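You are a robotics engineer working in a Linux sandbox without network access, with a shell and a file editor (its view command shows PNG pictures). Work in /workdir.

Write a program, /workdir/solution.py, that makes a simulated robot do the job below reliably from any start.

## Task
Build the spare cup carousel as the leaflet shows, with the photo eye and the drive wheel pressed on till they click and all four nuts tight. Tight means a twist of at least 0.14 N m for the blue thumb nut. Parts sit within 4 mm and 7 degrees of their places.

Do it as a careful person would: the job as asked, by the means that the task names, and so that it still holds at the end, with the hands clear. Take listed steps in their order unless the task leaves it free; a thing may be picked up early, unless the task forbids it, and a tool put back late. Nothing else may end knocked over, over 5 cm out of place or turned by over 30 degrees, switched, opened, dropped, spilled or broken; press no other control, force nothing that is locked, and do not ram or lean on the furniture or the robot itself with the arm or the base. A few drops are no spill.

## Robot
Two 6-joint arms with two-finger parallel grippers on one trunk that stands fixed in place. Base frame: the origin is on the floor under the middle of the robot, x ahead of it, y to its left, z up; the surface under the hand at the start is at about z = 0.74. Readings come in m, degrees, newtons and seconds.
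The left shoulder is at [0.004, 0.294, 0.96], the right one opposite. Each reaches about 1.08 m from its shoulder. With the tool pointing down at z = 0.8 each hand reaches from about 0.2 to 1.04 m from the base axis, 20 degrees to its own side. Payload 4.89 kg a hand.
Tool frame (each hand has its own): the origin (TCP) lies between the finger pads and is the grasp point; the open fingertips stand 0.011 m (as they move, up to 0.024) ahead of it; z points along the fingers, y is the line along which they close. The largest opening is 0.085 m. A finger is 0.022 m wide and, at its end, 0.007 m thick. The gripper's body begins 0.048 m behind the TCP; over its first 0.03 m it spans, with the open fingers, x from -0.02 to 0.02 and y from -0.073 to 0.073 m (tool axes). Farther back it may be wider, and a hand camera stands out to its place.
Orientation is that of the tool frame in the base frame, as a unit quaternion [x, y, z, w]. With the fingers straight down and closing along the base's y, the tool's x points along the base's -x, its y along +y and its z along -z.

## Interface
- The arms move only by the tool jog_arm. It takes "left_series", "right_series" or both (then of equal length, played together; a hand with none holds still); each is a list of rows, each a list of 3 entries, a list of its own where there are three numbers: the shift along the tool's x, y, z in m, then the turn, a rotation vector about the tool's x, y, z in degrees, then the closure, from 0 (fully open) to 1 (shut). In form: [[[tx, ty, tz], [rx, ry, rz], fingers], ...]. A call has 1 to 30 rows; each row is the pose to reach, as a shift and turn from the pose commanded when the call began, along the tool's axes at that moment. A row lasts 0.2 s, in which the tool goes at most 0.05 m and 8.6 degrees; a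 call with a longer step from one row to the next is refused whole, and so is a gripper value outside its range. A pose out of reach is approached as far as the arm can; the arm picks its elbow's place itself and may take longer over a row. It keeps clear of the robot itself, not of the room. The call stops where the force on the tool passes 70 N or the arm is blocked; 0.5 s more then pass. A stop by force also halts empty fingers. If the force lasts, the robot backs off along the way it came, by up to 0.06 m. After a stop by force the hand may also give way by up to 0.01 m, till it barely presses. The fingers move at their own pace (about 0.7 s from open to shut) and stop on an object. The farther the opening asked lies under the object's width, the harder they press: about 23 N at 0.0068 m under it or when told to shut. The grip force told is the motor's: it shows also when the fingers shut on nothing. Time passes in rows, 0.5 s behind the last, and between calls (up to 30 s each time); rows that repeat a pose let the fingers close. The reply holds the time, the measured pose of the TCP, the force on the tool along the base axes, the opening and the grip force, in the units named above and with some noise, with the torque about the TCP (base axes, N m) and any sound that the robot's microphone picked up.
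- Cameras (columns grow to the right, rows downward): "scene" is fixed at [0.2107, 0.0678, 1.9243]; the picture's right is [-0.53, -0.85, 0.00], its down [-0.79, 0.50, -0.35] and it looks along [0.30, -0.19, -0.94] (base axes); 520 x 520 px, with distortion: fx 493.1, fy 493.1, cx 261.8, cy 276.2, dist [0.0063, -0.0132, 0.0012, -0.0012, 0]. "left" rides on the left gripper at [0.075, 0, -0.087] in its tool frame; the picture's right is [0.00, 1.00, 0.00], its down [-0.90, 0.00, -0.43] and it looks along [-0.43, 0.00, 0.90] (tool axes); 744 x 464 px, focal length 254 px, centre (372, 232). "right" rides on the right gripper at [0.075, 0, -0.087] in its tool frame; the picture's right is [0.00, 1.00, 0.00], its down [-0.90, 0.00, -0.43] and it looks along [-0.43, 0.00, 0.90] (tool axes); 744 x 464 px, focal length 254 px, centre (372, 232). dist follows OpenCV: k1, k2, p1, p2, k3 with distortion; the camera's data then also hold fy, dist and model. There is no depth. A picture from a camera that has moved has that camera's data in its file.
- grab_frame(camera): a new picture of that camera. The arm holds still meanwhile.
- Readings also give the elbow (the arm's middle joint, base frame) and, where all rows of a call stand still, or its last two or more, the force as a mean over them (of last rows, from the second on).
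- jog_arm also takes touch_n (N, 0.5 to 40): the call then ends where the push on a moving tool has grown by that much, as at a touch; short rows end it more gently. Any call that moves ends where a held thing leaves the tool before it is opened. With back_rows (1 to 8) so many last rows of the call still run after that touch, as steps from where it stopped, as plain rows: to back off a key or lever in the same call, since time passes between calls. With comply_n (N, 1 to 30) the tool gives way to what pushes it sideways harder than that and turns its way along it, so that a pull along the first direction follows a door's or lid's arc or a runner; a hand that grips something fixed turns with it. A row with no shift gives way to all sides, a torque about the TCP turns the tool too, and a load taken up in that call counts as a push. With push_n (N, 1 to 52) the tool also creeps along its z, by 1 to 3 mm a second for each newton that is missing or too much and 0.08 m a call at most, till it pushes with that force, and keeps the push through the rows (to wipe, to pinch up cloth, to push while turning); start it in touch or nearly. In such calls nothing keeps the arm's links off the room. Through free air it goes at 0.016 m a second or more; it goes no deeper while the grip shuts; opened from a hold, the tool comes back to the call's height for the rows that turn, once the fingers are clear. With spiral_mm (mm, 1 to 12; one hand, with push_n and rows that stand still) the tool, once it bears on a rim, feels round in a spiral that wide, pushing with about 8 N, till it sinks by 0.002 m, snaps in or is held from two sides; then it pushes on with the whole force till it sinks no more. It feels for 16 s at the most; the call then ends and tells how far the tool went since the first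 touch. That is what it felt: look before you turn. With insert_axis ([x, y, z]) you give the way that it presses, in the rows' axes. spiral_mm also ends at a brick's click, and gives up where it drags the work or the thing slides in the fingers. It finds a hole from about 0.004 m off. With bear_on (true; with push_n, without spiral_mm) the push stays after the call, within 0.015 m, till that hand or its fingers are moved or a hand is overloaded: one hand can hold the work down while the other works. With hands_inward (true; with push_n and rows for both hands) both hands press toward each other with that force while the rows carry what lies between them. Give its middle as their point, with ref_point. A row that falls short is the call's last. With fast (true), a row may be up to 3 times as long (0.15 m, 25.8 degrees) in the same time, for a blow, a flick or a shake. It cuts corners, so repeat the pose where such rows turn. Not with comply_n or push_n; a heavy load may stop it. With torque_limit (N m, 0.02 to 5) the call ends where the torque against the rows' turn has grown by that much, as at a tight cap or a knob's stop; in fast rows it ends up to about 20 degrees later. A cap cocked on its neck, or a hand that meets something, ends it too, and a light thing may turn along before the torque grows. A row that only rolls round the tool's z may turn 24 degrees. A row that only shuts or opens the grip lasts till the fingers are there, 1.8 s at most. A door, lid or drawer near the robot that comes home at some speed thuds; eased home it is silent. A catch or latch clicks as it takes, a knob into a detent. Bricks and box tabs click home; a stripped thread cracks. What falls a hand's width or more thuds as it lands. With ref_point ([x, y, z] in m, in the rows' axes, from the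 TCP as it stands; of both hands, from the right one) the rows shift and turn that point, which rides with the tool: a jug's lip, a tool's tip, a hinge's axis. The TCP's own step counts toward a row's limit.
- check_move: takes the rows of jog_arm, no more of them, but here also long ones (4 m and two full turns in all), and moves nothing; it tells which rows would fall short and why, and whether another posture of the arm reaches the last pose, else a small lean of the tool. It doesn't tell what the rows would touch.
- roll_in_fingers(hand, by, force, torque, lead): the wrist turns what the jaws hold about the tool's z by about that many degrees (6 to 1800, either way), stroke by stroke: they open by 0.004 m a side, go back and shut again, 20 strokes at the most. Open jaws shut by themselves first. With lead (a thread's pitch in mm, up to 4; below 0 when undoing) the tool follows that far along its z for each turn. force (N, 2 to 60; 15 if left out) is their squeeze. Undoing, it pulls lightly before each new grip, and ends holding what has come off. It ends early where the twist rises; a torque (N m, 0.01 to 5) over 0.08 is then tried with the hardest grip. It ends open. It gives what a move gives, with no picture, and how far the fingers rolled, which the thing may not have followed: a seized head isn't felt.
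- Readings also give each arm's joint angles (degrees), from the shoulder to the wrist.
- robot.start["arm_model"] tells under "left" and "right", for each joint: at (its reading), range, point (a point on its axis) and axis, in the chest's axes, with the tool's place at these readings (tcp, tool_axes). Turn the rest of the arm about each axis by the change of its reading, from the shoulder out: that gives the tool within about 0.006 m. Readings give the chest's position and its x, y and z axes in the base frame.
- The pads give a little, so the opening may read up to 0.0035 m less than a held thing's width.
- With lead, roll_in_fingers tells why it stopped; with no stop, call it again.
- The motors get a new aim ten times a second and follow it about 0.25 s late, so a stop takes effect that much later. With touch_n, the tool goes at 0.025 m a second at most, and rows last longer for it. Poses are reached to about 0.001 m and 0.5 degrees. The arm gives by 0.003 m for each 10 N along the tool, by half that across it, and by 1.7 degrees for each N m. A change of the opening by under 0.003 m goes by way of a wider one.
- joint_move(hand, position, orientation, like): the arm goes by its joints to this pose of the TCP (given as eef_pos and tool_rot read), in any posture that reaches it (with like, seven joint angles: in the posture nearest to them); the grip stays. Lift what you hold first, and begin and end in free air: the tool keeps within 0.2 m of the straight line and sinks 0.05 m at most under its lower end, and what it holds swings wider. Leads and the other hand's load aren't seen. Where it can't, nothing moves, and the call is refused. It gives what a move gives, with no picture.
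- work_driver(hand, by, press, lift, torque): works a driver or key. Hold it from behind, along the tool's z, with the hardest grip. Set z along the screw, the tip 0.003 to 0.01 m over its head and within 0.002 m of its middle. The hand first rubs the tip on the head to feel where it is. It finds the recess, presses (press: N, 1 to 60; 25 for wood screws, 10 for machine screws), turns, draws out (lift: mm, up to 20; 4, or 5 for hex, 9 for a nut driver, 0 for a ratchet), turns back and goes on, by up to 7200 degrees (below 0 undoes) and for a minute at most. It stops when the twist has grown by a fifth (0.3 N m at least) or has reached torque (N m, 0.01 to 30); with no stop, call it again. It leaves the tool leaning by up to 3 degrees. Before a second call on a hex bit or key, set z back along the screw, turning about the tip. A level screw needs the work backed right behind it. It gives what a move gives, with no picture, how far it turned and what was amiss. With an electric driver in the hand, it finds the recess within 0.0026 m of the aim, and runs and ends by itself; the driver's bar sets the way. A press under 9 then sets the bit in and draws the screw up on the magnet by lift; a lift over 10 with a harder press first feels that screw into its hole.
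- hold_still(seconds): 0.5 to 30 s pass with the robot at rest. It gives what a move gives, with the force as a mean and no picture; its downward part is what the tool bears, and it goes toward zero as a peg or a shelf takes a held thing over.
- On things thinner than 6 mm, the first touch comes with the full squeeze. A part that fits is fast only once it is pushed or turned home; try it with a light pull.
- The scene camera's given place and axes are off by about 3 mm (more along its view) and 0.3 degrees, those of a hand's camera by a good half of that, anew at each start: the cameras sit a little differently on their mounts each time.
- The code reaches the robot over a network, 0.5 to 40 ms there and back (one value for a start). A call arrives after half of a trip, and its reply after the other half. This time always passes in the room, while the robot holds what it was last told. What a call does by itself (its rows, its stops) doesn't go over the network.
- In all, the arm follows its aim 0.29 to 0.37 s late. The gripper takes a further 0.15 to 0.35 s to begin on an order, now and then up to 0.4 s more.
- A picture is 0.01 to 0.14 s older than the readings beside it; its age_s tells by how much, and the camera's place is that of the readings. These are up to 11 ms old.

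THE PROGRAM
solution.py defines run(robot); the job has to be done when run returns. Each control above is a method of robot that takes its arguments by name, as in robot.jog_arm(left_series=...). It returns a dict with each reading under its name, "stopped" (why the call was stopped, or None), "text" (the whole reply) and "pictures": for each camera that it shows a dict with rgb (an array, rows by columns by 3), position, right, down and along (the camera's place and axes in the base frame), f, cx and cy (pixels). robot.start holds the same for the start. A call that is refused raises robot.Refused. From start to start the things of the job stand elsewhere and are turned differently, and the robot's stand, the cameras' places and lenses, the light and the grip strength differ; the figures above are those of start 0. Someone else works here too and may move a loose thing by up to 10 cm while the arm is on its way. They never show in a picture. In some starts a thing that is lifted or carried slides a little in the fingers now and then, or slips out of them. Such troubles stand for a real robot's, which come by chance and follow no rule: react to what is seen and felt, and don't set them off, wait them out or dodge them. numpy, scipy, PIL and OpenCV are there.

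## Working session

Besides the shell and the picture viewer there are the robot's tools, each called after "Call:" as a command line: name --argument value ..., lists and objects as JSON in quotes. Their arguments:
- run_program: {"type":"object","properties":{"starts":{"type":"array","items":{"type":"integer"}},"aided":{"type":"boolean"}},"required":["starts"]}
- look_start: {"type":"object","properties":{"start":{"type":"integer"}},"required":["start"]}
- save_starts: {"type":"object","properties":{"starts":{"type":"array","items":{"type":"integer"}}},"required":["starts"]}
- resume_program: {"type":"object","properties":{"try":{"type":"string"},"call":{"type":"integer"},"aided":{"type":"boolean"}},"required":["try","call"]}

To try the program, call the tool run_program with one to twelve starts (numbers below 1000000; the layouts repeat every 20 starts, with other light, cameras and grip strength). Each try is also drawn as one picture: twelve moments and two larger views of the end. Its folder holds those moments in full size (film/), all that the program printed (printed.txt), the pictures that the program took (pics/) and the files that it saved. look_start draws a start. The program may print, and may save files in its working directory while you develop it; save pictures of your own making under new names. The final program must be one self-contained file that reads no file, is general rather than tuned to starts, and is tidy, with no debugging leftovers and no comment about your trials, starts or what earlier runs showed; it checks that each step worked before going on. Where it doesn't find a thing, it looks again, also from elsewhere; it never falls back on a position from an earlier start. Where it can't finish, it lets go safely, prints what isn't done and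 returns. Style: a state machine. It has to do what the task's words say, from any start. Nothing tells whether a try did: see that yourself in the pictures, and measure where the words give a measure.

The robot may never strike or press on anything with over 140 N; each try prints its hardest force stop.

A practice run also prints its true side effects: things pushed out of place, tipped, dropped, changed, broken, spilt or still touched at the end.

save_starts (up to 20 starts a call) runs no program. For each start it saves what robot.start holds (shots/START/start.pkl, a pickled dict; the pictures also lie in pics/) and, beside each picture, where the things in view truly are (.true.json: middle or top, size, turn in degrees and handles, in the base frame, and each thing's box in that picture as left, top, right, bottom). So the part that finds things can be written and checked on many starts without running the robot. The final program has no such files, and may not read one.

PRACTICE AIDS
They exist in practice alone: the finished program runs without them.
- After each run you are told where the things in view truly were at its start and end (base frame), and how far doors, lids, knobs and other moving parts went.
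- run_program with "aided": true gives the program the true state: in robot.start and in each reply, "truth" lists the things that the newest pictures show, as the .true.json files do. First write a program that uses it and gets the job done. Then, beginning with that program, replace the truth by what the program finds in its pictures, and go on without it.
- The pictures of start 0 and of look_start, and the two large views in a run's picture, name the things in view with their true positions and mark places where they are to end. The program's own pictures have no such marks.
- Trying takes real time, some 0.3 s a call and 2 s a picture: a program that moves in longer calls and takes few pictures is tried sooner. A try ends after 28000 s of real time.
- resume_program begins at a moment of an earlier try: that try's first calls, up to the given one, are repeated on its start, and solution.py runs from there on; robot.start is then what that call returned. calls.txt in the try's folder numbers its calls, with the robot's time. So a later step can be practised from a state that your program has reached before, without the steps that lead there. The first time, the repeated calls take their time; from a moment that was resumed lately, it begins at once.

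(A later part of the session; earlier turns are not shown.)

```bash
cd /workdir; cat src/d_parts.py src/e_find.py
```

```text
# ---------------------------------------------------------------- the parts

STUDS = STUD_CIRCLE * heading(45.0 + np.arange(4) * 90.0)


def roller_outline(eye):
    collar = arc([0, 0, 0.0286], 0.0104, 36, "yellow", -1)
    foot, shoulder, *sides = cylinder_outline(eye, 0.012, 0.0005, 0.027, "yellow")
    if np.hypot(eye[0], eye[1]) < 0.2 * eye[2]:
        return [foot, shoulder, collar]
    return [foot, only(collar, facing(collar, eye) > 0)] + sides


def bearing_outline(eye):
    return [arc([0, 0, 0.014], 0.0197, 48, "blue", 1), arc([0, 0, 0.014], 0.0137, 36, "blue", -1)]


def eye_outline(eye):
    return cylinder_outline(eye, 0.0092, 0.0005, 0.013, "red") + [arc([0, 0, 0.0135], 0.004, 16, "red", -1)]


def wheel_outline(eye):
    return cylinder_outline(eye, 0.0198, 0.001, 0.013, "red") + [arc([0, 0, 0.014], 0.0152, 40, "red", -1)]


def nut_outline(eye):
    return cylinder_outline(eye, 0.0105, 0.0, 0.014, "blue") + [arc([0, 0, 0.014], 0.0033, 14, "grey", -1)]


def motor_outline(eye):
    """The motor's x runs along its length, from the shaft to the label."""
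    corners = np.array([[1, -1, 0], [1, 1, 0], [-1, 1, 0], [-1, -1, 0]]) * (*MOTOR_HALF, 0)
    edges = []
    for k in range(4):
        a, b, out = corners[k], corners[(k + 1) % 4], heading(90.0 * k)
        seen = (eye - a) @ out > 0
        z = UP * (0.0005 if seen else MOTOR_H - 0.0005)
        for channel, sign in (("grey", 0), ("teal", 1)):
            edges.append(segment(a + z, b + z, out, 10 + 6 * (k % 2), channel, sign))
    return edges


def deck_outline(eye):
    """The deck's x points to the middle of its rail."""
    rim = arc(UP * DECK_H, DECK_R - 0.0004, 40, "grey", 0, 95, 265)
    rail = arc(UP * DECK_H, RAIL_R[0], 50, "grey", 1, -86, 86)
    edges = [only(rim, facing(rim, eye) < -0.01), only(rail, facing(rail, eye) < -0.01),
             arc(UP * BOSS_H, BORE_R, 20, "grey", -1)]
    boss = arc(UP * BOSS_H, BOSS_R, 30, "grey", 0)
    edges.append(only(boss, facing(boss, eye) < 0))
    for side in (-1, 1):
        z = DECK_H if eye[0] < -0.002 else RAIL_H
        edges.append(segment([-0.002, side * 0.121, z], [-0.002, side * 0.131, z], [-1, 0, 0], 8, "grey", -1))
        inner = [-0.002, side * (0.120 if eye[0] > -0.002 else 0.132)]
        edges.append(segment([*inner, DECK_H], [*inner, RAIL_H], [-1, 0, 0], 8, "grey", -1))
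    return edges


def ring_outline(eye):
    outer = arc(UP * RING_H, RING_R[1], 60, "pale", 1)
    inner = arc(UP * RING_H, RING_R[0], 36, "pale", -1)
    holes = [arc(stud + UP * RING_H, 0.0035, 12, "grey", -1) for stud in STUDS]
    return [only(outer, facing(outer, eye) < 0), only(inner, facing(inner, eye) > 0)] + holes


def pane_outline(eye):
    """A pane's origin is under its middle, and its x points out of its convex side."""
    centre = np.array([-PANE_R, 0, PANE_H])
    edges = [arc(centre, PANE_R + side * PANE_HALF_T, 36, "pale", side, 1 - PANE_HALF_ARC, PANE_HALF_ARC - 1)
             for side in (-1, 1)]
    for side in (-1, 1):
        out = heading(side * PANE_HALF_ARC)
        edges.append(segment(centre + (PANE_R - 0.0015) * out, centre + (PANE_R + 0.0015) * out,
                             heading(side * (PANE_HALF_ARC + 90)), 4, "pale", 1))
    return edges


def columns(points, radius, top):
    """Upright cylinders as rows of x, y, z of the top, radius."""
    points = np.atleast_2d(points)
    return np.column_stack([points[:, :2], np.full(len(points), top), np.full(len(points), radius)])


def moved(shape, pose):
    return np.column_stack([pose @ shape[:, :3], shape[:, 3:]])


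def round_shape(radius, top):
    return columns(np.zeros(3), radius, top)


PANE_LINE = PANE_R * (heading(np.linspace(-1, 1, 21) * (PANE_HALF_ARC - 0.8)) - heading(0.0))


@dataclass(eq=False)
class Kind:
    """A sort of part.

    gap is how high over its foot the fingertips end when they hold it, and period the turn after
    which it looks the same (0 if it is round).  It is held at hold_at, with one of the tool's yaws.
    """
    name: str
    count: int
    outline: callable
    shape: np.ndarray
    width: float
    gap: float
    colour: str = None
    period: float = 0.0
    yaws: tuple = (0.0,)
    hold_at: tuple = (0.0, 0.0)

    @property
    def height(self):
        return float(self.shape[:, 2].max())

    @property
    def radius(self):
        return float((np.hypot(self.shape[:, 0], self.shape[:, 1]) + self.shape[:, 3]).max())

    @property
    def hover(self):
        """How far above its grip the hand looks at the part."""
        return self.height - self.gap + (0.02 if self.colour or self is PANE else 0.045)

    def grip(self, yaw, tilt):
        """The pose of the tool that holds the part, in the part's frame."""
        inset = 0.015 if self is PANE else 0.005
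        lean = np.radians(abs(tilt))
        height = self.gap + inset * np.cos(lean) + 0.011 * np.sin(lean)
        pad = tool_pose(at_height(self.hold_at, height), yaw, tilt)
        return pad.shifted((inset - tip_reach(self.width)) * pad.R[:, 2])

    def turns(self, pose):
        """The poses in which the part looks the same as in this one."""
        return [Pose(pose.p, pose.R @ turn("z", yaw)) for yaw in np.arange(0.0, 360.0, self.period or 15.0)]


ROLLER = Kind("ball roller", 6, roller_outline, round_shape(0.012, 0.040), 0.024, 0.018, "yellow")
BEARING = Kind("bearing", 1, bearing_outline, round_shape(0.0235, 0.014), 0.047, 0.0025, "blue")
EYE = Kind("photo eye", 1, eye_outline, round_shape(0.0093, 0.0135), 0.0185, 0.0025, "red")
WHEEL = Kind("drive wheel", 1, wheel_outline, round_shape(0.020, 0.014), 0.040, 0.0025, "red")
NUT = Kind("thumb nut", 4, nut_outline, round_shape(0.0108, 0.014), 0.021, 0.003, "blue")
MOTOR = Kind("gear motor", 1, motor_outline, np.vstack([
    columns(box_corners((-0.012, 0, 0.012), (0,), (0,)), 0.018, MOTOR_H),
    columns(box_corners((-0.025, 0.025), (-0.013, 0.013), (0,)), 0.006, MOTOR_H),
    columns([SHAFT_AT, 0, 0], 0.003, SHAFT_H)]), 0.036, 0.0115, "teal", 360.0, (0.0, 180.0))
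DECK = Kind("deck", 1, deck_outline, np.vstack([
    round_shape(DECK_R, DECK_H), round_shape(BOSS_R, BOSS_H), columns(STUDS, 0.003, STUD_H),
    columns(PANE_R * heading(np.linspace(-90, 90, 46)), 0.007, RAIL_H)]),
    0.044, DECK_H + 0.002, period=360.0, yaws=(90.0, -90.0))
RING = Kind("hub ring", 1, ring_outline, round_shape(RING_R[1], RING_H), 0.039, 0.003,
            period=90.0, yaws=(90.0, -90.0), hold_at=(0.0392, 0.0))
PANE = Kind("drum pane", 3, pane_outline, columns(PANE_LINE, 0.0035, PANE_H), 0.004, PANE_H - 0.034,
            period=360.0, yaws=(90.0, -90.0))
SMALL_KINDS = (ROLLER, BEARING, EYE, MOTOR, WHEEL, NUT)


@dataclass(eq=False)
class Thing:
    """A part where it was last seen, and how large a pixel was there."""
    kind: Kind
    pose: Pose
    blur: float = 0.0

    def columns(self):
        return moved(self.kind.shape, self.pose)


# ---------------------------------------------------------------- finding things

def bench_gains(view, base, known):
    """Gains that give the bench its proper colour and brightness."""
    xs, ys = (np.arange(low + 0.02, high - 0.02, 0.006) for low, high in BENCH_SPAN)
    grid = np.stack(np.broadcast_arrays(xs[:, None], ys[None, :], BENCH_Z), -1)
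    colours, seen = view.lookup(view.raw, base @ grid)
    colours = colours[seen & (np.hypot(grid[..., 0], grid[..., 1]) > PLATE_R)].astype(float)
    colours = colours[(colours[:, 1] > 70) & (colours[:, 1] < 250)]
    if known is None:
        greenness = colours[:, 1] / (colours[:, 0] + colours[:, 2] + 1)
        low, high = np.percentile(greenness, [55, 85])
        return BENCH_COLOUR / np.median(colours[(greenness >= low) & (greenness <= high)], 0)
    shares = unit(colours * known)
    bench = colours[np.linalg.norm(shares - unit(BENCH_COLOUR), axis=1) < 0.03]
    return BENCH_COLOUR / np.median(bench, 0) if len(bench) > 400 else known


def colour_masks(view):
    smooth = cv2.GaussianBlur(view.rgb, (0, 0), 0.7)
    hue, saturation, value = cv2.split(cv2.cvtColor(smooth / 255, cv2.COLOR_RGB2HSV))
    chroma = saturation * value * 255
    masks = {"yellow": (hue > 34) & (hue < 72) & (saturation > 0.40) & (chroma > 20),
             "red": ((hue < 30) | (hue > 335)) & (saturation > 0.25) & (chroma > 28),
             "blue": (hue > 195) & (hue < 250) & (saturation > 0.27) & (chroma > 20),
             "teal": (hue > 135) & (hue < 180) & (saturation > 0.2) & (chroma > 14)}
    return {name: mask & view.free for name, mask in masks.items()}


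def blobs(mask):
    """The hulls of the mask's patches."""
    closed = cv2.morphologyEx(mask.astype(np.uint8), cv2.MORPH_CLOSE, np.ones((3, 3)))
    contours = cv2.findContours(closed, cv2.RETR_EXTERNAL, cv2.CHAIN_APPROX_SIMPLE)[0]
    return [cv2.convexHull(contour)[:, 0] for contour in contours if cv2.contourArea(contour) > 16]


def footprint(view, hull, z):
    """The middle, the short and long side, and the long side's heading of a patch at height z."""
    points = view.ground(hull, z)[:, :2].astype(np.float32)
    middle, sides, angle = cv2.minAreaRect(points * 1000)
    return at_height(np.array(middle) / 1000, z), min(sides) / 1000, max(sides) / 1000, \
        angle + 90 * (sides[1] > sides[0])


def motor_end(view, pose):
    """The motor's pose turned so that the shaft is at its proper end; None if that can't be told."""
    def greyness(x):
        patch = box_corners(x + np.linspace(-0.003, 0.003, 5), np.linspace(-0.005, 0.005, 7), (MOTOR_H + 0.001,))
        colours = view.lookup(view.rgb, pose @ patch)[0]
        return float(np.mean((colours[:, 0] + 5) / (colours[:, 1] + 5)))

    lead = greyness(SHAFT_AT + 0.002) - greyness(-SHAFT_AT - 0.002) + greyness(0.025) - greyness(-0.025)
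    if abs(lead) < 0.03:
        return None
    return Pose.flat(pose.p, pose.yaw + 180 * (lead < 0))


def fit_small(view, kind, guess):
    """A small upright part near the guess, or None."""
    pose, share = fit_flat([view], kind.outline, guess, kind.period > 0, reaches=(5, 2.5, 1.5), least=5)
    if kind is MOTOR and share > 0.45:
        pose = motor_end(view, pose)
    return Thing(kind, pose, view.pixel_size(pose.p)) if pose and share > 0.45 else None


def spot_small(view, masks, floor_seen):
    """The small upright parts in a picture; floor_seen tells the height that one stands at."""
    found = []
    for colour, mask in masks.items():
        for hull in blobs(mask):
            for kind in SMALL_KINDS:
                if kind.colour != colour:
                    continue
                middle = {ROLLER: 0.014, BEARING: 0.014, MOTOR: 0.010}.get(kind, 0.007)
                floor = floor_seen(view, (hull.min(0) + hull.max(0)) / 2, middle)
                if floor is None:
                    continue
                centre, short, long, angle = footprint(view, hull, floor + middle)
                size = 0.039 if kind is BEARING else kind.width
                slant = apart(centre, view.camera.p) / (view.camera.p[2] - centre[2])
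                if slant > 1.6 or not 0.75 * size < short < 1.3 * size + 0.02 * slant * (kind is MOTOR):
                    continue
                if long > 2.5 * kind.radius + slant * kind.height:
                    continue
                thing = fit_small(view, kind, Pose.flat(at_height(centre, floor), angle * (kind is MOTOR)))
                if thing:
                    found.append(thing)
    return found


def neutral_image(view):
    """1 where the picture is grey or white, 0 where it is as green as the bench."""
    red, green, blue = cv2.split(cv2.GaussianBlur(view.rgb, (0, 0), 1.0))
    return np.clip(1.2 - 12 * (np.abs(green - (red + blue) / 2) + 0.5 * np.abs(red - blue)) / (green + 20), 0, 1)


def best_disc(view, base, image, z, bands, step):
    """Where round bands (inner radius, outer radius, weight) of an image add up best."""
    xs = np.arange(base.p[0] - 0.4, base.p[0] + 0.6, step)
    ys = np.arange(base.p[1] - 0.8, base.p[1] + 0.8, step)
    laid, seen = view.from_above(image, xs, ys, z)
    half = int(max(outer for _, outer, _ in bands) / step) + 1
    radii = np.hypot(*np.mgrid[-half:half + 1, -half:half + 1]) * step
    score = np.zeros_like(laid)
    for inner, outer, weight in bands:
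        kernel = ((radii >= inner) & (radii < outer)).astype(np.float32)
        kernel /= kernel.sum()
        cover = cv2.filter2D(seen.astype(np.float32), -1, kernel)
        mean = cv2.filter2D(laid * seen, -1, kernel) / np.maximum(cover, 1e-3)
        score += np.where(cover > 0.5, weight * mean, -9)
    i, j = np.unravel_index(score.argmax(), score.shape)
    return np.array([xs[i], ys[j], z]), float(score[i, j])


def darkest_turn(view, centre, points, period, step):
    """The turn about the centre that lays the points on the darkest pixels."""
    yaws = np.arange(0.0, period, step)
    grey, seen = view.lookup(view.channel("grey"), centre + np.stack([points @ turn("z", a).T for a in yaws]))
    grey = np.where(seen, grey - np.mean(grey[seen]), 0.0)
    return float(yaws[grey.sum(1).argmin()])


def fit_ring(view, centre):
    spots = (STUDS[:, None] + 0.0015 * heading(np.arange(6) * 60.0)).reshape(-1, 3) + UP * RING_H
    pose, _ = fit_flat([view], lambda eye: ring_outline(eye)[:2], Pose.flat(centre), reaches=(6, 3), least=5)
    guess = Pose.flat(pose.p, darkest_turn(view, pose.p, spots, 90.0, 1.0))
    pose, share = fit_flat([view], ring_outline, guess, True, reaches=(3, 2, 1.5), least=4)
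    return Thing(RING, pose, view.pixel_size(pose.p)) if share > 0.5 else None


def spot_ring(view, base):
    bright = np.clip((view.channel("grey") - 70) / 30, 0, 1)
    bands = ((0, 0.016, -0.6), (0.028, 0.054, 1.0), (0.066, 0.075, -0.6))
    centre, score = best_disc(view, base, neutral_image(view) * bright, BENCH_Z + RING_H, bands, 0.002)
    return fit_ring(view, at_height(centre, BENCH_Z)) if score > 0.3 else None


def fit_deck(view, centre, yaw=None):
    if yaw is None:
        rail = np.vstack([r * heading(np.linspace(-90, 90, 91)) for r in (0.122, 0.126)]) + UP * (DECK_H + 0.012)
        yaw = darkest_turn(view, centre, rail, 360.0, 1.0)
    pose, share = fit_flat([view], deck_outline, Pose.flat(centre, yaw), True, reaches=(8, 4, 2.5, 1.5), least=6)
    return Thing(DECK, pose, view.pixel_size(pose.p)) if share > 0.5 else None


def spot_deck(view, base):
    grey = view.channel("grey")
    image = neutral_image(view) * np.clip((grey - 45) / 25, 0, 1) * np.clip((190 - grey) / 25, 0, 1)
    plate = base @ (PLATE_R * heading(np.arange(0.0, 360, 10)) + UP * PLATE_Z)
    image = image * ~view.hull_mask(view.project(plate))
    bands = ((0.03, 0.105, 1.0), (0.105, 0.134, 0.3), (0.142, 0.16, -0.8))
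    centre, score = best_disc(view, base, image.astype(np.float32), BENCH_Z + DECK_H, bands, 0.004)
    return fit_deck(view, at_height(centre, BENCH_Z)) if score > 0.6 else None


def pane_axis(pose):
    return pose @ [-PANE_R, 0.0, 0.0]


def fit_pane(view, guess):
    """Lays an arc on a pane's top edge and slides it along till it covers the edge from end to end."""
    pose, _ = fit_flat([view], lambda eye: pane_outline(eye)[:2], guess, True, reaches=(4, 2), least=5)
    axis, angles = pane_axis(pose), pose.yaw + np.arange(-60.0, 60.1, 0.5)
    (top, seen), (inside, _), (outside, _) = (
        view.lookup(view.channel("pale"), axis + (PANE_R + across) * heading(angles) + UP * PANE_H)
        for across in (0, -0.0045, 0.0045))
    edge = (np.clip((top - (inside + outside) / 2) / 20, 0, 1) - 0.5) * seen
    cover = np.convolve(edge, np.ones(int(4 * PANE_HALF_ARC) + 1), "same")
    yaw = angles[cover.argmax()]
    pose, share = fit_flat([view], pane_outline, Pose.flat(axis + PANE_R * heading(yaw), yaw), True,
                           reaches=(3, 2, 1.5), least=5)
    return Thing(PANE, pose, view.pixel_size(pose.p + UP * PANE_H)) if share > 0.6 else None


def spot_panes(view, base, blank):
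    """The panes that stand on the bench, by their pale top edges; the blank pixels are left out."""
    step, yaws = 0.0015, np.arange(0.0, 360.0, 6.0)
    xs, ys = (centre + np.arange(low, high, step) for centre, (low, high) in zip(base.p, BENCH_SPAN))
    pale, seen = view.from_above(view.channel("pale") * ~blank, xs, ys, RACK_Z + PANE_H)
    ridges = cv2.morphologyEx(pale, cv2.MORPH_TOPHAT, cv2.getStructuringElement(cv2.MORPH_ELLIPSE, (5, 5)))
    ridges = np.clip(ridges / 20, 0, 1) * seen
    half = int(0.065 / step)
    scores = []
    for yaw in yaws:
        kernel = np.zeros((2 * half + 1, 2 * half + 1), np.float32)
        for across, weight in ((0.0, 1.0), (-0.006, -0.5), (0.006, -0.5)):
            cells = np.round((PANE_LINE + [across, 0, 0]) @ turn("z", yaw).T / step).astype(int) + half
            kernel[cells[:, 0], cells[:, 1]] = weight / len(cells)
        scores.append(cv2.filter2D(ridges, -1, kernel, borderType=cv2.BORDER_CONSTANT))
    best, turned = np.max(scores, 0), np.argmax(scores, 0)
    found = []
    for _ in range(4 * PANE.count):
        i, j = np.unravel_index(best.argmax(), best.shape)
        if best[i, j] < 0.45:
            break
        best[np.hypot((xs - xs[i])[:, None], (ys - ys[j])[None, :]) < 0.025] = 0
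        pane = fit_pane(view, Pose.flat([xs[i], ys[j], RACK_Z], yaws[turned[i, j]]))
        if pane and all(apart(pane_axis(pane.pose), pane_axis(other.pose)) > 0.015 for other in found):
            found.append(pane)
    return found


def spot_leaflet(views, base):
    """The leaflet's pose (the middle of its lower edge, x behind it, z up along it) and its score."""
    slope = np.array([np.sin(np.radians(LEAFLET_LEAN)), 0, np.cos(np.radians(LEAFLET_LEAN))])
    across = np.linspace(-1, 1, 15)[:, None] * [0, LEAFLET_HALF_W - 0.006, 0]
    sides = np.array([[0, -1, 0], [0, 1, 0]])[:, None]
    rising = np.linspace(0.01, 0.12, 6)[:, None] * slope
    paper = np.vstack([across + 0.005 * slope, *(rising + sides * (LEAFLET_HALF_W - 0.005))])
    bench = np.vstack([across - [0.008, 0, 0], *(rising + sides * (LEAFLET_HALF_W + 0.012))])
    origins = base @ box_corners(np.arange(0.16, 0.36, 0.004), np.arange(-0.25, 0.25, 0.006), (BENCH_Z,))
    images = [np.clip((view.channel("pale") - 120) / 50, 0, 1) for view in views]
    best = (None, 0.0)
    for yaw in base.yaw + np.arange(-18.0, 18.1, 3.0):
        score = 0.0
        for view, image in zip(views, images):
            on, off = (view.lookup(image, origins[:, None] + points @ turn("z", yaw).T) for points in (paper, bench))
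            score = score + ((on[0] - off[0]) * on[1] * off[1]).mean(1)
        if score.max() > best[1]:
            best = (Pose(origins[score.argmax()], turn("z", yaw) @ turn("y", LEAFLET_LEAN)), float(score.max()))
    return best



def refit(view, thing):
    """A large part near where it was last seen, or None."""
    if thing.kind is PANE:
        return fit_pane(view, thing.pose)
    if thing.kind is DECK:
        return fit_deck(view, thing.pose.p, thing.pose.yaw)
    return fit_ring(view, thing.pose.p)


def fit_held(view, load, spread):
    """A held part's pose in the tool's frame, free by spread (shifts, then turns), and the share that fits."""
    def in_hand(values):
        return Pose(values[:3], Rotation.from_rotvec(values[3:], degrees=True).as_matrix()) @ load.pose

    fit = fit_outline([view], load.kind.outline, lambda values: view.tool @ in_hand(values), np.zeros(6), spread,
                      reaches=(6, 3, 1.5), least=5)
    return in_hand(fit.values), fit.share
```

```bash
cd /workdir; cat src/f_bench.py src/g_arm.py src/h_plan.py
```

```text
# ---------------------------------------------------------------- the bench

FIXTURES = np.vstack([
    round_shape(PLATE_R, PLATE_Z), columns(SOCKETS, SOCKET_R, SOCKET_Z),
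    columns(box_corners((-0.012, 0.012), FRAME_AT[1] + np.array([-0.024, 0, 0.024]), (0,)), 0.013, FRAME_Z),
    round_shape(0.014, SHOULDER_Z), round_shape(0.0097, SPINDLE_Z), round_shape(0.0045, PIN_Z),
    round_shape(5.0, BENCH_Z), columns(box_corners((0,), (-5.66, 5.66), (0,)), 5.0, BENCH_Z + 0.08)])


def silhouette(view, thing, margin):
    """Pixels whose hull covers a thing."""
    rim = (thing.kind.radius + margin) * heading(np.arange(0.0, 360.0, 20.0))
    return view.project(thing.pose @ np.vstack([rim - UP * margin, rim + UP * (thing.kind.height + margin)]))


class Bench:
    """What is known of the bench and of the parts on it."""

    def __init__(self, base, leaflet):
        self.base = base
        self.leaflet = leaflet
        self.rack = np.zeros((0, 4))
        self.loose = []
        self.fitted = []

    def all_of(self, kind):
        return [thing for thing in self.loose if thing.kind is kind]

    def wanted(self, kind):
        return kind.count - sum(thing.kind is kind for thing in self.fitted)

    def obstacles(self, without=()):
        things = [thing.columns() for thing in self.loose + self.fitted if thing not in without]
        return np.vstack([moved(FIXTURES, self.base), self.rack] + things)

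    def clearance(self, bodies, obstacles):
        """The least distance of bodies (x, y, z, round radius, flat radius) from the obstacles."""
        level = np.linalg.norm(bodies[:, None, :2] - obstacles[:, :2], axis=2) - obstacles[:, 3] - bodies[:, 4:]
        above = bodies[:, 2:3] - obstacles[:, 2]
        gaps = np.hypot(np.maximum(level, 0), np.maximum(above, 0)) + np.minimum(np.maximum(level, above), 0)
        behind, across, along = (self.leaflet.inverse() @ bodies[:, :3]).T
        outside = np.maximum([-behind, np.abs(across) - LEAFLET_HALF_W, along - LEAFLET_LENGTH], 0)
        leaflet = np.linalg.norm(outside, axis=0) - bodies[:, 4] - 0.008
        return float((np.minimum(gaps.min(1), leaflet) - bodies[:, 3]).min())

    def floor_seen(self, view, pixel, height):
        """The height of the surface under a thing whose point so high over its foot shows at the pixel."""
        decks = [thing.pose.p for thing in self.loose + self.fitted if thing.kind is DECK]
        for centre, radius in [(p + UP * DECK_H, DECK_R) for p in decks] + [(self.base.p + UP * PLATE_Z, PLATE_R)]:
            if apart(view.ground(pixel, centre[2] + height), centre) < radius:
                return centre[2]
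        point = view.ground(pixel, BENCH_Z + height)
        near, far = self.leaflet.inverse() @ np.array([view.camera.p, point])
        if near[0] < 0 < far[0] and abs(np.interp(0, [near[0], far[0]], [near[1], far[1]])) < LEAFLET_HALF_W:
            return None
        local = self.base.inverse() @ point
        return BENCH_Z if all(low < v < high for v, (low, high) in zip(local, BENCH_SPAN)) else None

    def spot_large(self, view, kind):
        if kind is PANE:
            sheet = box_corners((0,), (-LEAFLET_HALF_W - 0.01, LEAFLET_HALF_W + 0.01), (-0.01, LEAFLET_LENGTH + 0.01))
            blanks = [view.project(self.leaflet @ sheet)] + [silhouette(view, thing, 0.01) for thing in self.fitted]
            return spot_panes(view, self.base, view.hull_mask(*blanks))
        thing = spot_deck(view, self.base) if kind is DECK else spot_ring(view, self.base)
        return [thing] if thing else []

    def note(self, view, held=None, large=()):
        """Takes in the loose parts that a picture shows, all small ones and the large ones asked for."""
        masks = colour_masks(view)
        for thing in self.fitted + [held]:
            if thing and thing.kind.colour:
                masks[thing.kind.colour] &= ~view.hull_mask(silhouette(view, thing, 0.003))
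        sightings = spot_small(view, masks, self.floor_seen)
        for kind in large:
            sightings += self.spot_large(view, kind)
        seen = [self.merge(sighting) for sighting in sightings]
        for kind in {thing.kind for thing in seen}:
            fresh = [thing for thing in seen if thing.kind is kind]
            unseen = [thing for thing in self.all_of(kind) if thing not in seen]
            unseen.sort(key=lambda old: (not view.lookup(view.free, old.pose.p)[1],
                                         min(apart(old.pose.p, new.pose.p) for new in fresh)))
            surplus = len(self.all_of(kind)) - self.wanted(kind) + (held is not None and held.kind is kind)
            for thing in unseen[:max(surplus, 0)]:
                self.loose.remove(thing)
        return seen

    def merge(self, sighting):
        """Puts a sighting on the map and gives the map's entry for it."""
        kind = sighting.kind
        for thing in self.all_of(kind):
            distance = apart(thing.pose.p, sighting.pose.p)
            if distance < 0.018 or kind.count == 1:
                if sighting.blur < 1.3 * thing.blur or distance > 8 * sighting.blur:
                    thing.pose, thing.blur = sighting.pose, sighting.blur
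                return thing
        self.loose.append(sighting)
        return sighting

    def free_spots(self, thing):
        """Spots on the bench with room for a thing and the fingers, those near the base first."""
        margin = thing.kind.radius + 0.03
        xs, ys = (np.arange(low + margin, high - margin, 0.025) for low, high in BENCH_SPAN)
        obstacles = self.obstacles(without=[thing])
        obstacles = obstacles[obstacles[:, 2] > BENCH_Z]
        spots = [spot for spot in self.base @ box_corners(xs, ys, (BENCH_Z,))
                 if self.clearance(np.array([[*spot, 0.0, margin]]), obstacles) > 0]
        return sorted(spots, key=lambda spot: 2 * apart(spot, self.base.p) + apart(spot, thing.pose.p))

# ---------------------------------------------------------------- the arms

FULL_OPENING = 0.085
ROLL_LIMIT = 169.0


def hand_spheres(opening):
    """Spheres (x, y, z, radius in the tool's axes) that cover the gripper and its camera."""
    half, tip = opening / 2, tip_reach(opening)
    spheres = [(0, 0, -0.088, 0.040), (0, 0, -0.125, 0.043), (0, 0, -0.16, 0.044), (0, 0, -0.20, 0.046),
               (0, 0, -0.242, 0.055), (0.080, 0, -0.099, 0.023), (0.055, 0, -0.116, 0.02),
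               (-0.036, 0, -0.096, 0.023), (-0.036, 0, -0.116, 0.023)]
    for side in (-1, 1):
        for x in (-1, 0, 1):
            spheres += [(x * 0.0075, side * (half + 0.0037), tip - 0.004, 0.004),
                        (x * 0.007, side * (half + 0.0045), tip - 0.012, 0.005),
                        (x * 0.006, side * (half + 0.006), tip - 0.022, 0.0065),
                        (x * 0.005, side * (half + 0.008), tip - 0.033, 0.009)]
        for x in (-1, 1):
            spheres += [(x * 0.006, side * (half + 0.015), tip - 0.048, 0.014),
                        (x * 0.006, side * (0.036 + 0.5 * half), -0.05, 0.015),
                        (x * 0.006, side * (0.042 + 0.35 * half), -0.072, 0.016)]
    return np.array(spheres)


class Linkage:
    """Where an arm's wrist and forearm are for a pose of its tool."""

    def __init__(self, model, chest):
        points = chest @ model["point"]
        axes = np.array(model["axis"]) @ chest.R.T
        side, tcp = axes[1], chest @ model["tcp"]
        self.root = at_height(points[0], points[1][2])
        self.offset = (points[6] - points[0]) @ side
        self.upper = np.linalg.norm(np.cross(points[3] - points[1], side))
        self.fore = np.linalg.norm(np.cross(points[4] - points[3], side))
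        self.wrist = abs((points[6] - points[4]) @ axes[5])
        self.hand = abs((tcp - points[5]) @ chest.R @ np.array(model["tool_axes"])[2])

    def solve(self, tool):
        """The reach to spare, the last joint's angle, and spheres that cover wrist and forearm."""
        along = tool.R[:, 2]
        centre = tool.p - self.hand * along
        radial = max(apart(centre, self.root), 0.2)
        swing = bearing_of(centre - self.root) - np.degrees(np.arcsin(self.offset / radial))
        side = heading(swing + 90.0)
        ahead = unit(np.cross(along, side))
        roll = np.degrees(np.arctan2(np.cross(tool.R[:, 0], ahead) @ -along, -ahead @ tool.R[:, 0]))
        inner = centre - self.wrist * ahead
        end = inner - self.offset * side
        span = np.linalg.norm(end - self.root)
        spare = min(self.upper + self.fore - 0.008 - span, span - 0.16)
        chord = (end - self.root) / span
        bend = np.arccos(np.clip((self.fore ** 2 + span ** 2 - self.upper ** 2) / (2 * self.fore * span), -1, 1))
        to_elbow = -np.cos(bend) * chord + np.sin(bend) * np.cross(chord, side)
        centres = [inner, (inner + end) / 2] + [end + to_elbow * s for s in (0, 0.06, 0.12, 0.2, 0.28)]
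        return spare, roll, np.column_stack([centres, np.full(len(centres), 0.052)])

    def free_yaw(self, tool):
        """The tool's yaw, counted so that the last joint never passes its stop between two poses."""
        roll = self.solve(tool)[1]
        return wrap(tool_yaw(tool) - roll) + roll


class Arm:
    """One arm with its gripper and its camera.  Its load is a Thing posed in the tool's frame."""

    def __init__(self, link, name):
        self.link = link
        self.name = name
        start = link.reply
        chest = Pose(np.array(start["chest position"]), np.array(start["chest axes"]).T)
        self.linkage = Linkage(start["arm_model"][name], chest)
        self.closure = float(np.clip(1 - self.opening / FULL_OPENING, 0, 1))
        self.park = tool_pose([0.40, np.sign(self.linkage.root[1]) * 0.52, 1.05])
        self.mount = np.zeros(7)
        self.gains = None
        self.base = None
        self.load = None

    def reading(self, what):
        return self.link.reply[f"{self.name}_{what}"]

    @property
    def tool(self):
        return Pose(np.array(self.reading("eef_pos")), Rotation.from_quat(self.reading("tool_rot")).as_matrix())

    @property
    def opening(self):
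        return self.reading("grip_width")

    @property
    def force(self):
        return np.array(self.reading("ft_force"))

    @property
    def held(self):
        """The load, posed in the base frame."""
        return self.load and Thing(self.load.kind, self.tool @ self.load.pose)

    def view_of(self, reply):
        return View(reply["pictures"][self.name], self.tool, self.opening, self.mount)

    def take_picture(self):
        return self.view_of(self.link.call("grab_frame", camera=self.name))

    def reaches(self, tool):
        spare, roll, _ = self.linkage.solve(tool)
        return spare >= 0 and abs(roll) <= ROLL_LIMIT

    def within_reach(self, tool):
        """The pose, drawn toward the shoulder as far as it has to be."""
        inward = unit(at_height(self.linkage.root - tool.p, 0.0))
        for _ in range(40):
            if self.linkage.solve(tool)[0] >= 0:
                break
            tool = tool.shifted(0.005 * inward)
        return tool

    def bodies(self, tool, opening, load=None):
        """What may run into something, as rows of x, y, z, round radius and flat radius."""
        spheres = np.vstack([moved(hand_spheres(opening), tool), self.linkage.solve(tool)[2]])
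        bodies = np.column_stack([spheres, np.zeros(len(spheres))])
        if load is None:
            return bodies
        foot = moved(load.kind.shape * [1, 1, 0, 1], tool @ load.pose)
        return np.vstack([bodies, np.insert(foot, 3, 0.0, axis=1)])

    def play(self, poses, **options):
        """Moves the tool through the poses, one a row; gives the reason if it was stopped."""
        while poses:
            here, rows = self.tool.inverse(), []
            for pose in poses[:30]:
                step = here @ pose
                rotation = Rotation.from_matrix(step.R).as_rotvec(degrees=True)
                if np.linalg.norm(rotation) > 160 and rows:
                    break
                rows.append([step.p.tolist(), rotation.tolist(), self.closure])
            poses = poses[len(rows):]
            stopped = self.link.call("jog_arm", **{f"{self.name}_series": rows}, **options)["stopped"]
            if stopped:
                return stopped
        return None

    def line(self, start, goal, step):
        """Poses on the straight way from start to goal, turning the way the wrist allows."""
        yaws = [self.linkage.free_yaw(pose) for pose in (start, goal)]
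        tilts = [tool_tilt(pose) for pose in (start, goal)]
        angle = np.hypot(yaws[1] - yaws[0], tilts[1] - tilts[0])
        count = int(max(np.linalg.norm(goal.p - start.p) / step, angle / 7.0)) + 1
        shares = np.arange(1, count) / count
        return [tool_pose(start.p + s * (goal.p - start.p), np.interp(s, [0, 1], yaws),
                          np.interp(s, [0, 1], tilts)) for s in shares] + [goal]

    def move(self, goal, step=0.02, rest=0, **options):
        return self.play(self.line(self.tool, goal, step) + [goal] * rest, **options)

    def settle(self, goal, tolerance):
        """Takes out what is left of the way to the goal."""
        for _ in range(2):
            if np.linalg.norm(goal.p - self.tool.p) < tolerance and angle_between(self.tool, goal) < 0.4:
                break
            if self.move(goal, 0.005, rest=1):
                raise Failure(f"the {self.name} hand was stopped")

    def route(self, goal, bench):
        """The way up, across and down to the goal, at the lowest height that is clear."""
        start, obstacles = self.tool, bench.obstacles()
        swing = abs(self.linkage.free_yaw(goal) - self.linkage.free_yaw(start))
        margin = min(0.002 + 0.15 * apart(start.p, goal.p) + 0.0003 * swing, 0.018)
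        unseen = np.vstack([obstacles, moved(round_shape(5.0, BENCH_Z + ROLLER.height), bench.base)])

        def room(pose, among):
            return bench.clearance(self.bodies(pose, self.opening, self.load), among)

        least = [min(room(pose, obstacles) - 0.002, 0.004) for pose in (start, goal)]
        for height in np.arange(max(start.p[2], goal.p[2]), 1.25, 0.015):
            over = [self.within_reach(Pose(at_height(pose.p, height), pose.R)) for pose in (start, goal)]
            up, down = self.line(start, over[0], 0.02), self.line(over[1], goal, 0.02)
            across = self.line(over[0], over[1], 0.03)
            if (all(room(pose, unseen if margin > 0.01 else obstacles) > margin for pose in over + across)
                    and all(room(pose, obstacles) > least[0] for pose in up)
                    and all(room(pose, obstacles) > least[1] for pose in down)):
                return up + over[:1] + across + over[1:] + down
        raise Failure(f"the {self.name} arm has no clear way")

    def travel(self, goal, bench):
        stopped = self.play(self.route(goal, bench))
        if stopped:
            raise Failure(f"the {self.name} arm was stopped on its way: {stopped}")

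    def set_opening(self, opening):
        self.closure = float(np.clip(1 - opening / FULL_OPENING, 0, 1))
        return self.play([self.tool] * 2)

    def push_down(self, force, spiral=None):
        """Presses straight down with the force, if asked feeling for a hole within spiral mm."""
        options = {"push_n": force}
        if spiral:
            options.update(spiral_mm=spiral, insert_axis=(-UP @ self.tool.R).tolist())
        return self.play([self.tool] * (3 if spiral else 10), **options)


class Link:
    """The robot's controls, with its latest reply."""

    def __init__(self, robot):
        self.robot = robot
        self.reply = robot.start
        self.clicked = False

    def call(self, control, **arguments):
        try:
            reply = getattr(self.robot, control)(**arguments)
        except self.robot.Refused as refusal:
            raise Failure(f"{control} was refused: {refusal}") from refusal
        self.reply = {**self.reply, **reply}
        heard = [line for line in reply["text"].splitlines() if line.startswith("heard")]
        self.clicked |= any("snap" in line or "click" in line for line in heard)
        return reply



# ---------------------------------------------------------------- choosing a grip

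TILTS = (0.0, 12.0, -12.0, 24.0, -24.0, 36.0, -36.0)

# An arm takes a part from the pose source to the pose target; grip is the tool's pose on the part.
Move = namedtuple("Move", "cost arm grip source target")


def open_width(kind):
    return kind.width + (0.012 if kind is PANE else 0.018)


def pose_cost(bench, obstacles, arm, kind, tool):
    """How awkward a pose of the tool on a part is; infinite if it can't be taken."""
    if not (arm.reaches(tool) and arm.reaches(tool.raised(kind.hover))):
        return np.inf
    bodies = arm.bodies(tool, open_width(kind))
    low = bodies[:, 2] - bodies[:, 3] < (tool @ [0, 0, tip_reach(open_width(kind))])[2] + 0.002
    tall = obstacles[obstacles[:, 2] > bodies[low, 2].min() - 0.003]
    room = bench.clearance(bodies, tall) if len(tall) else 0.05
    if room < 0.001:
        return np.inf
    spare, roll, _ = arm.linkage.solve(tool)
    return 0.008 / min(room, 0.03) + (roll / 200) ** 2 + 0.5 * (spare < 0.015)


def best_turn(bench, obstacles, arm, kind, pose, grip):
    """The least cost of gripping a part that has this pose, and the like pose that it goes with."""
    return min(((pose_cost(bench, obstacles, arm, kind, turned @ grip), turned) for turned in kind.turns(pose)),
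               key=lambda option: option[0])


def plan_move(bench, arms, thing, target, tilts=TILTS):
    """The best way for one of the arms to take a thing to the target; None if there is none."""
    kind, obstacles = thing.kind, bench.obstacles(without=[thing])
    best = Move(np.inf, None, None, None, None)
    for tilt in tilts:
        for order, arm in enumerate(arms):
            for yaw in kind.yaws:
                cost, grip = abs(tilt) / 10 + 0.7 * order, kind.grip(yaw, tilt)
                if cost < best.cost:
                    pick_cost, source = best_turn(bench, obstacles, arm, kind, thing.pose, grip)
                    cost += pick_cost
                if cost < best.cost:
                    place_cost, turned = best_turn(bench, obstacles, arm, kind, target, grip)
                    cost += place_cost
                if cost < best.cost:
                    best = Move(cost, arm, grip, source, turned)
    return best if best.arm else None
```

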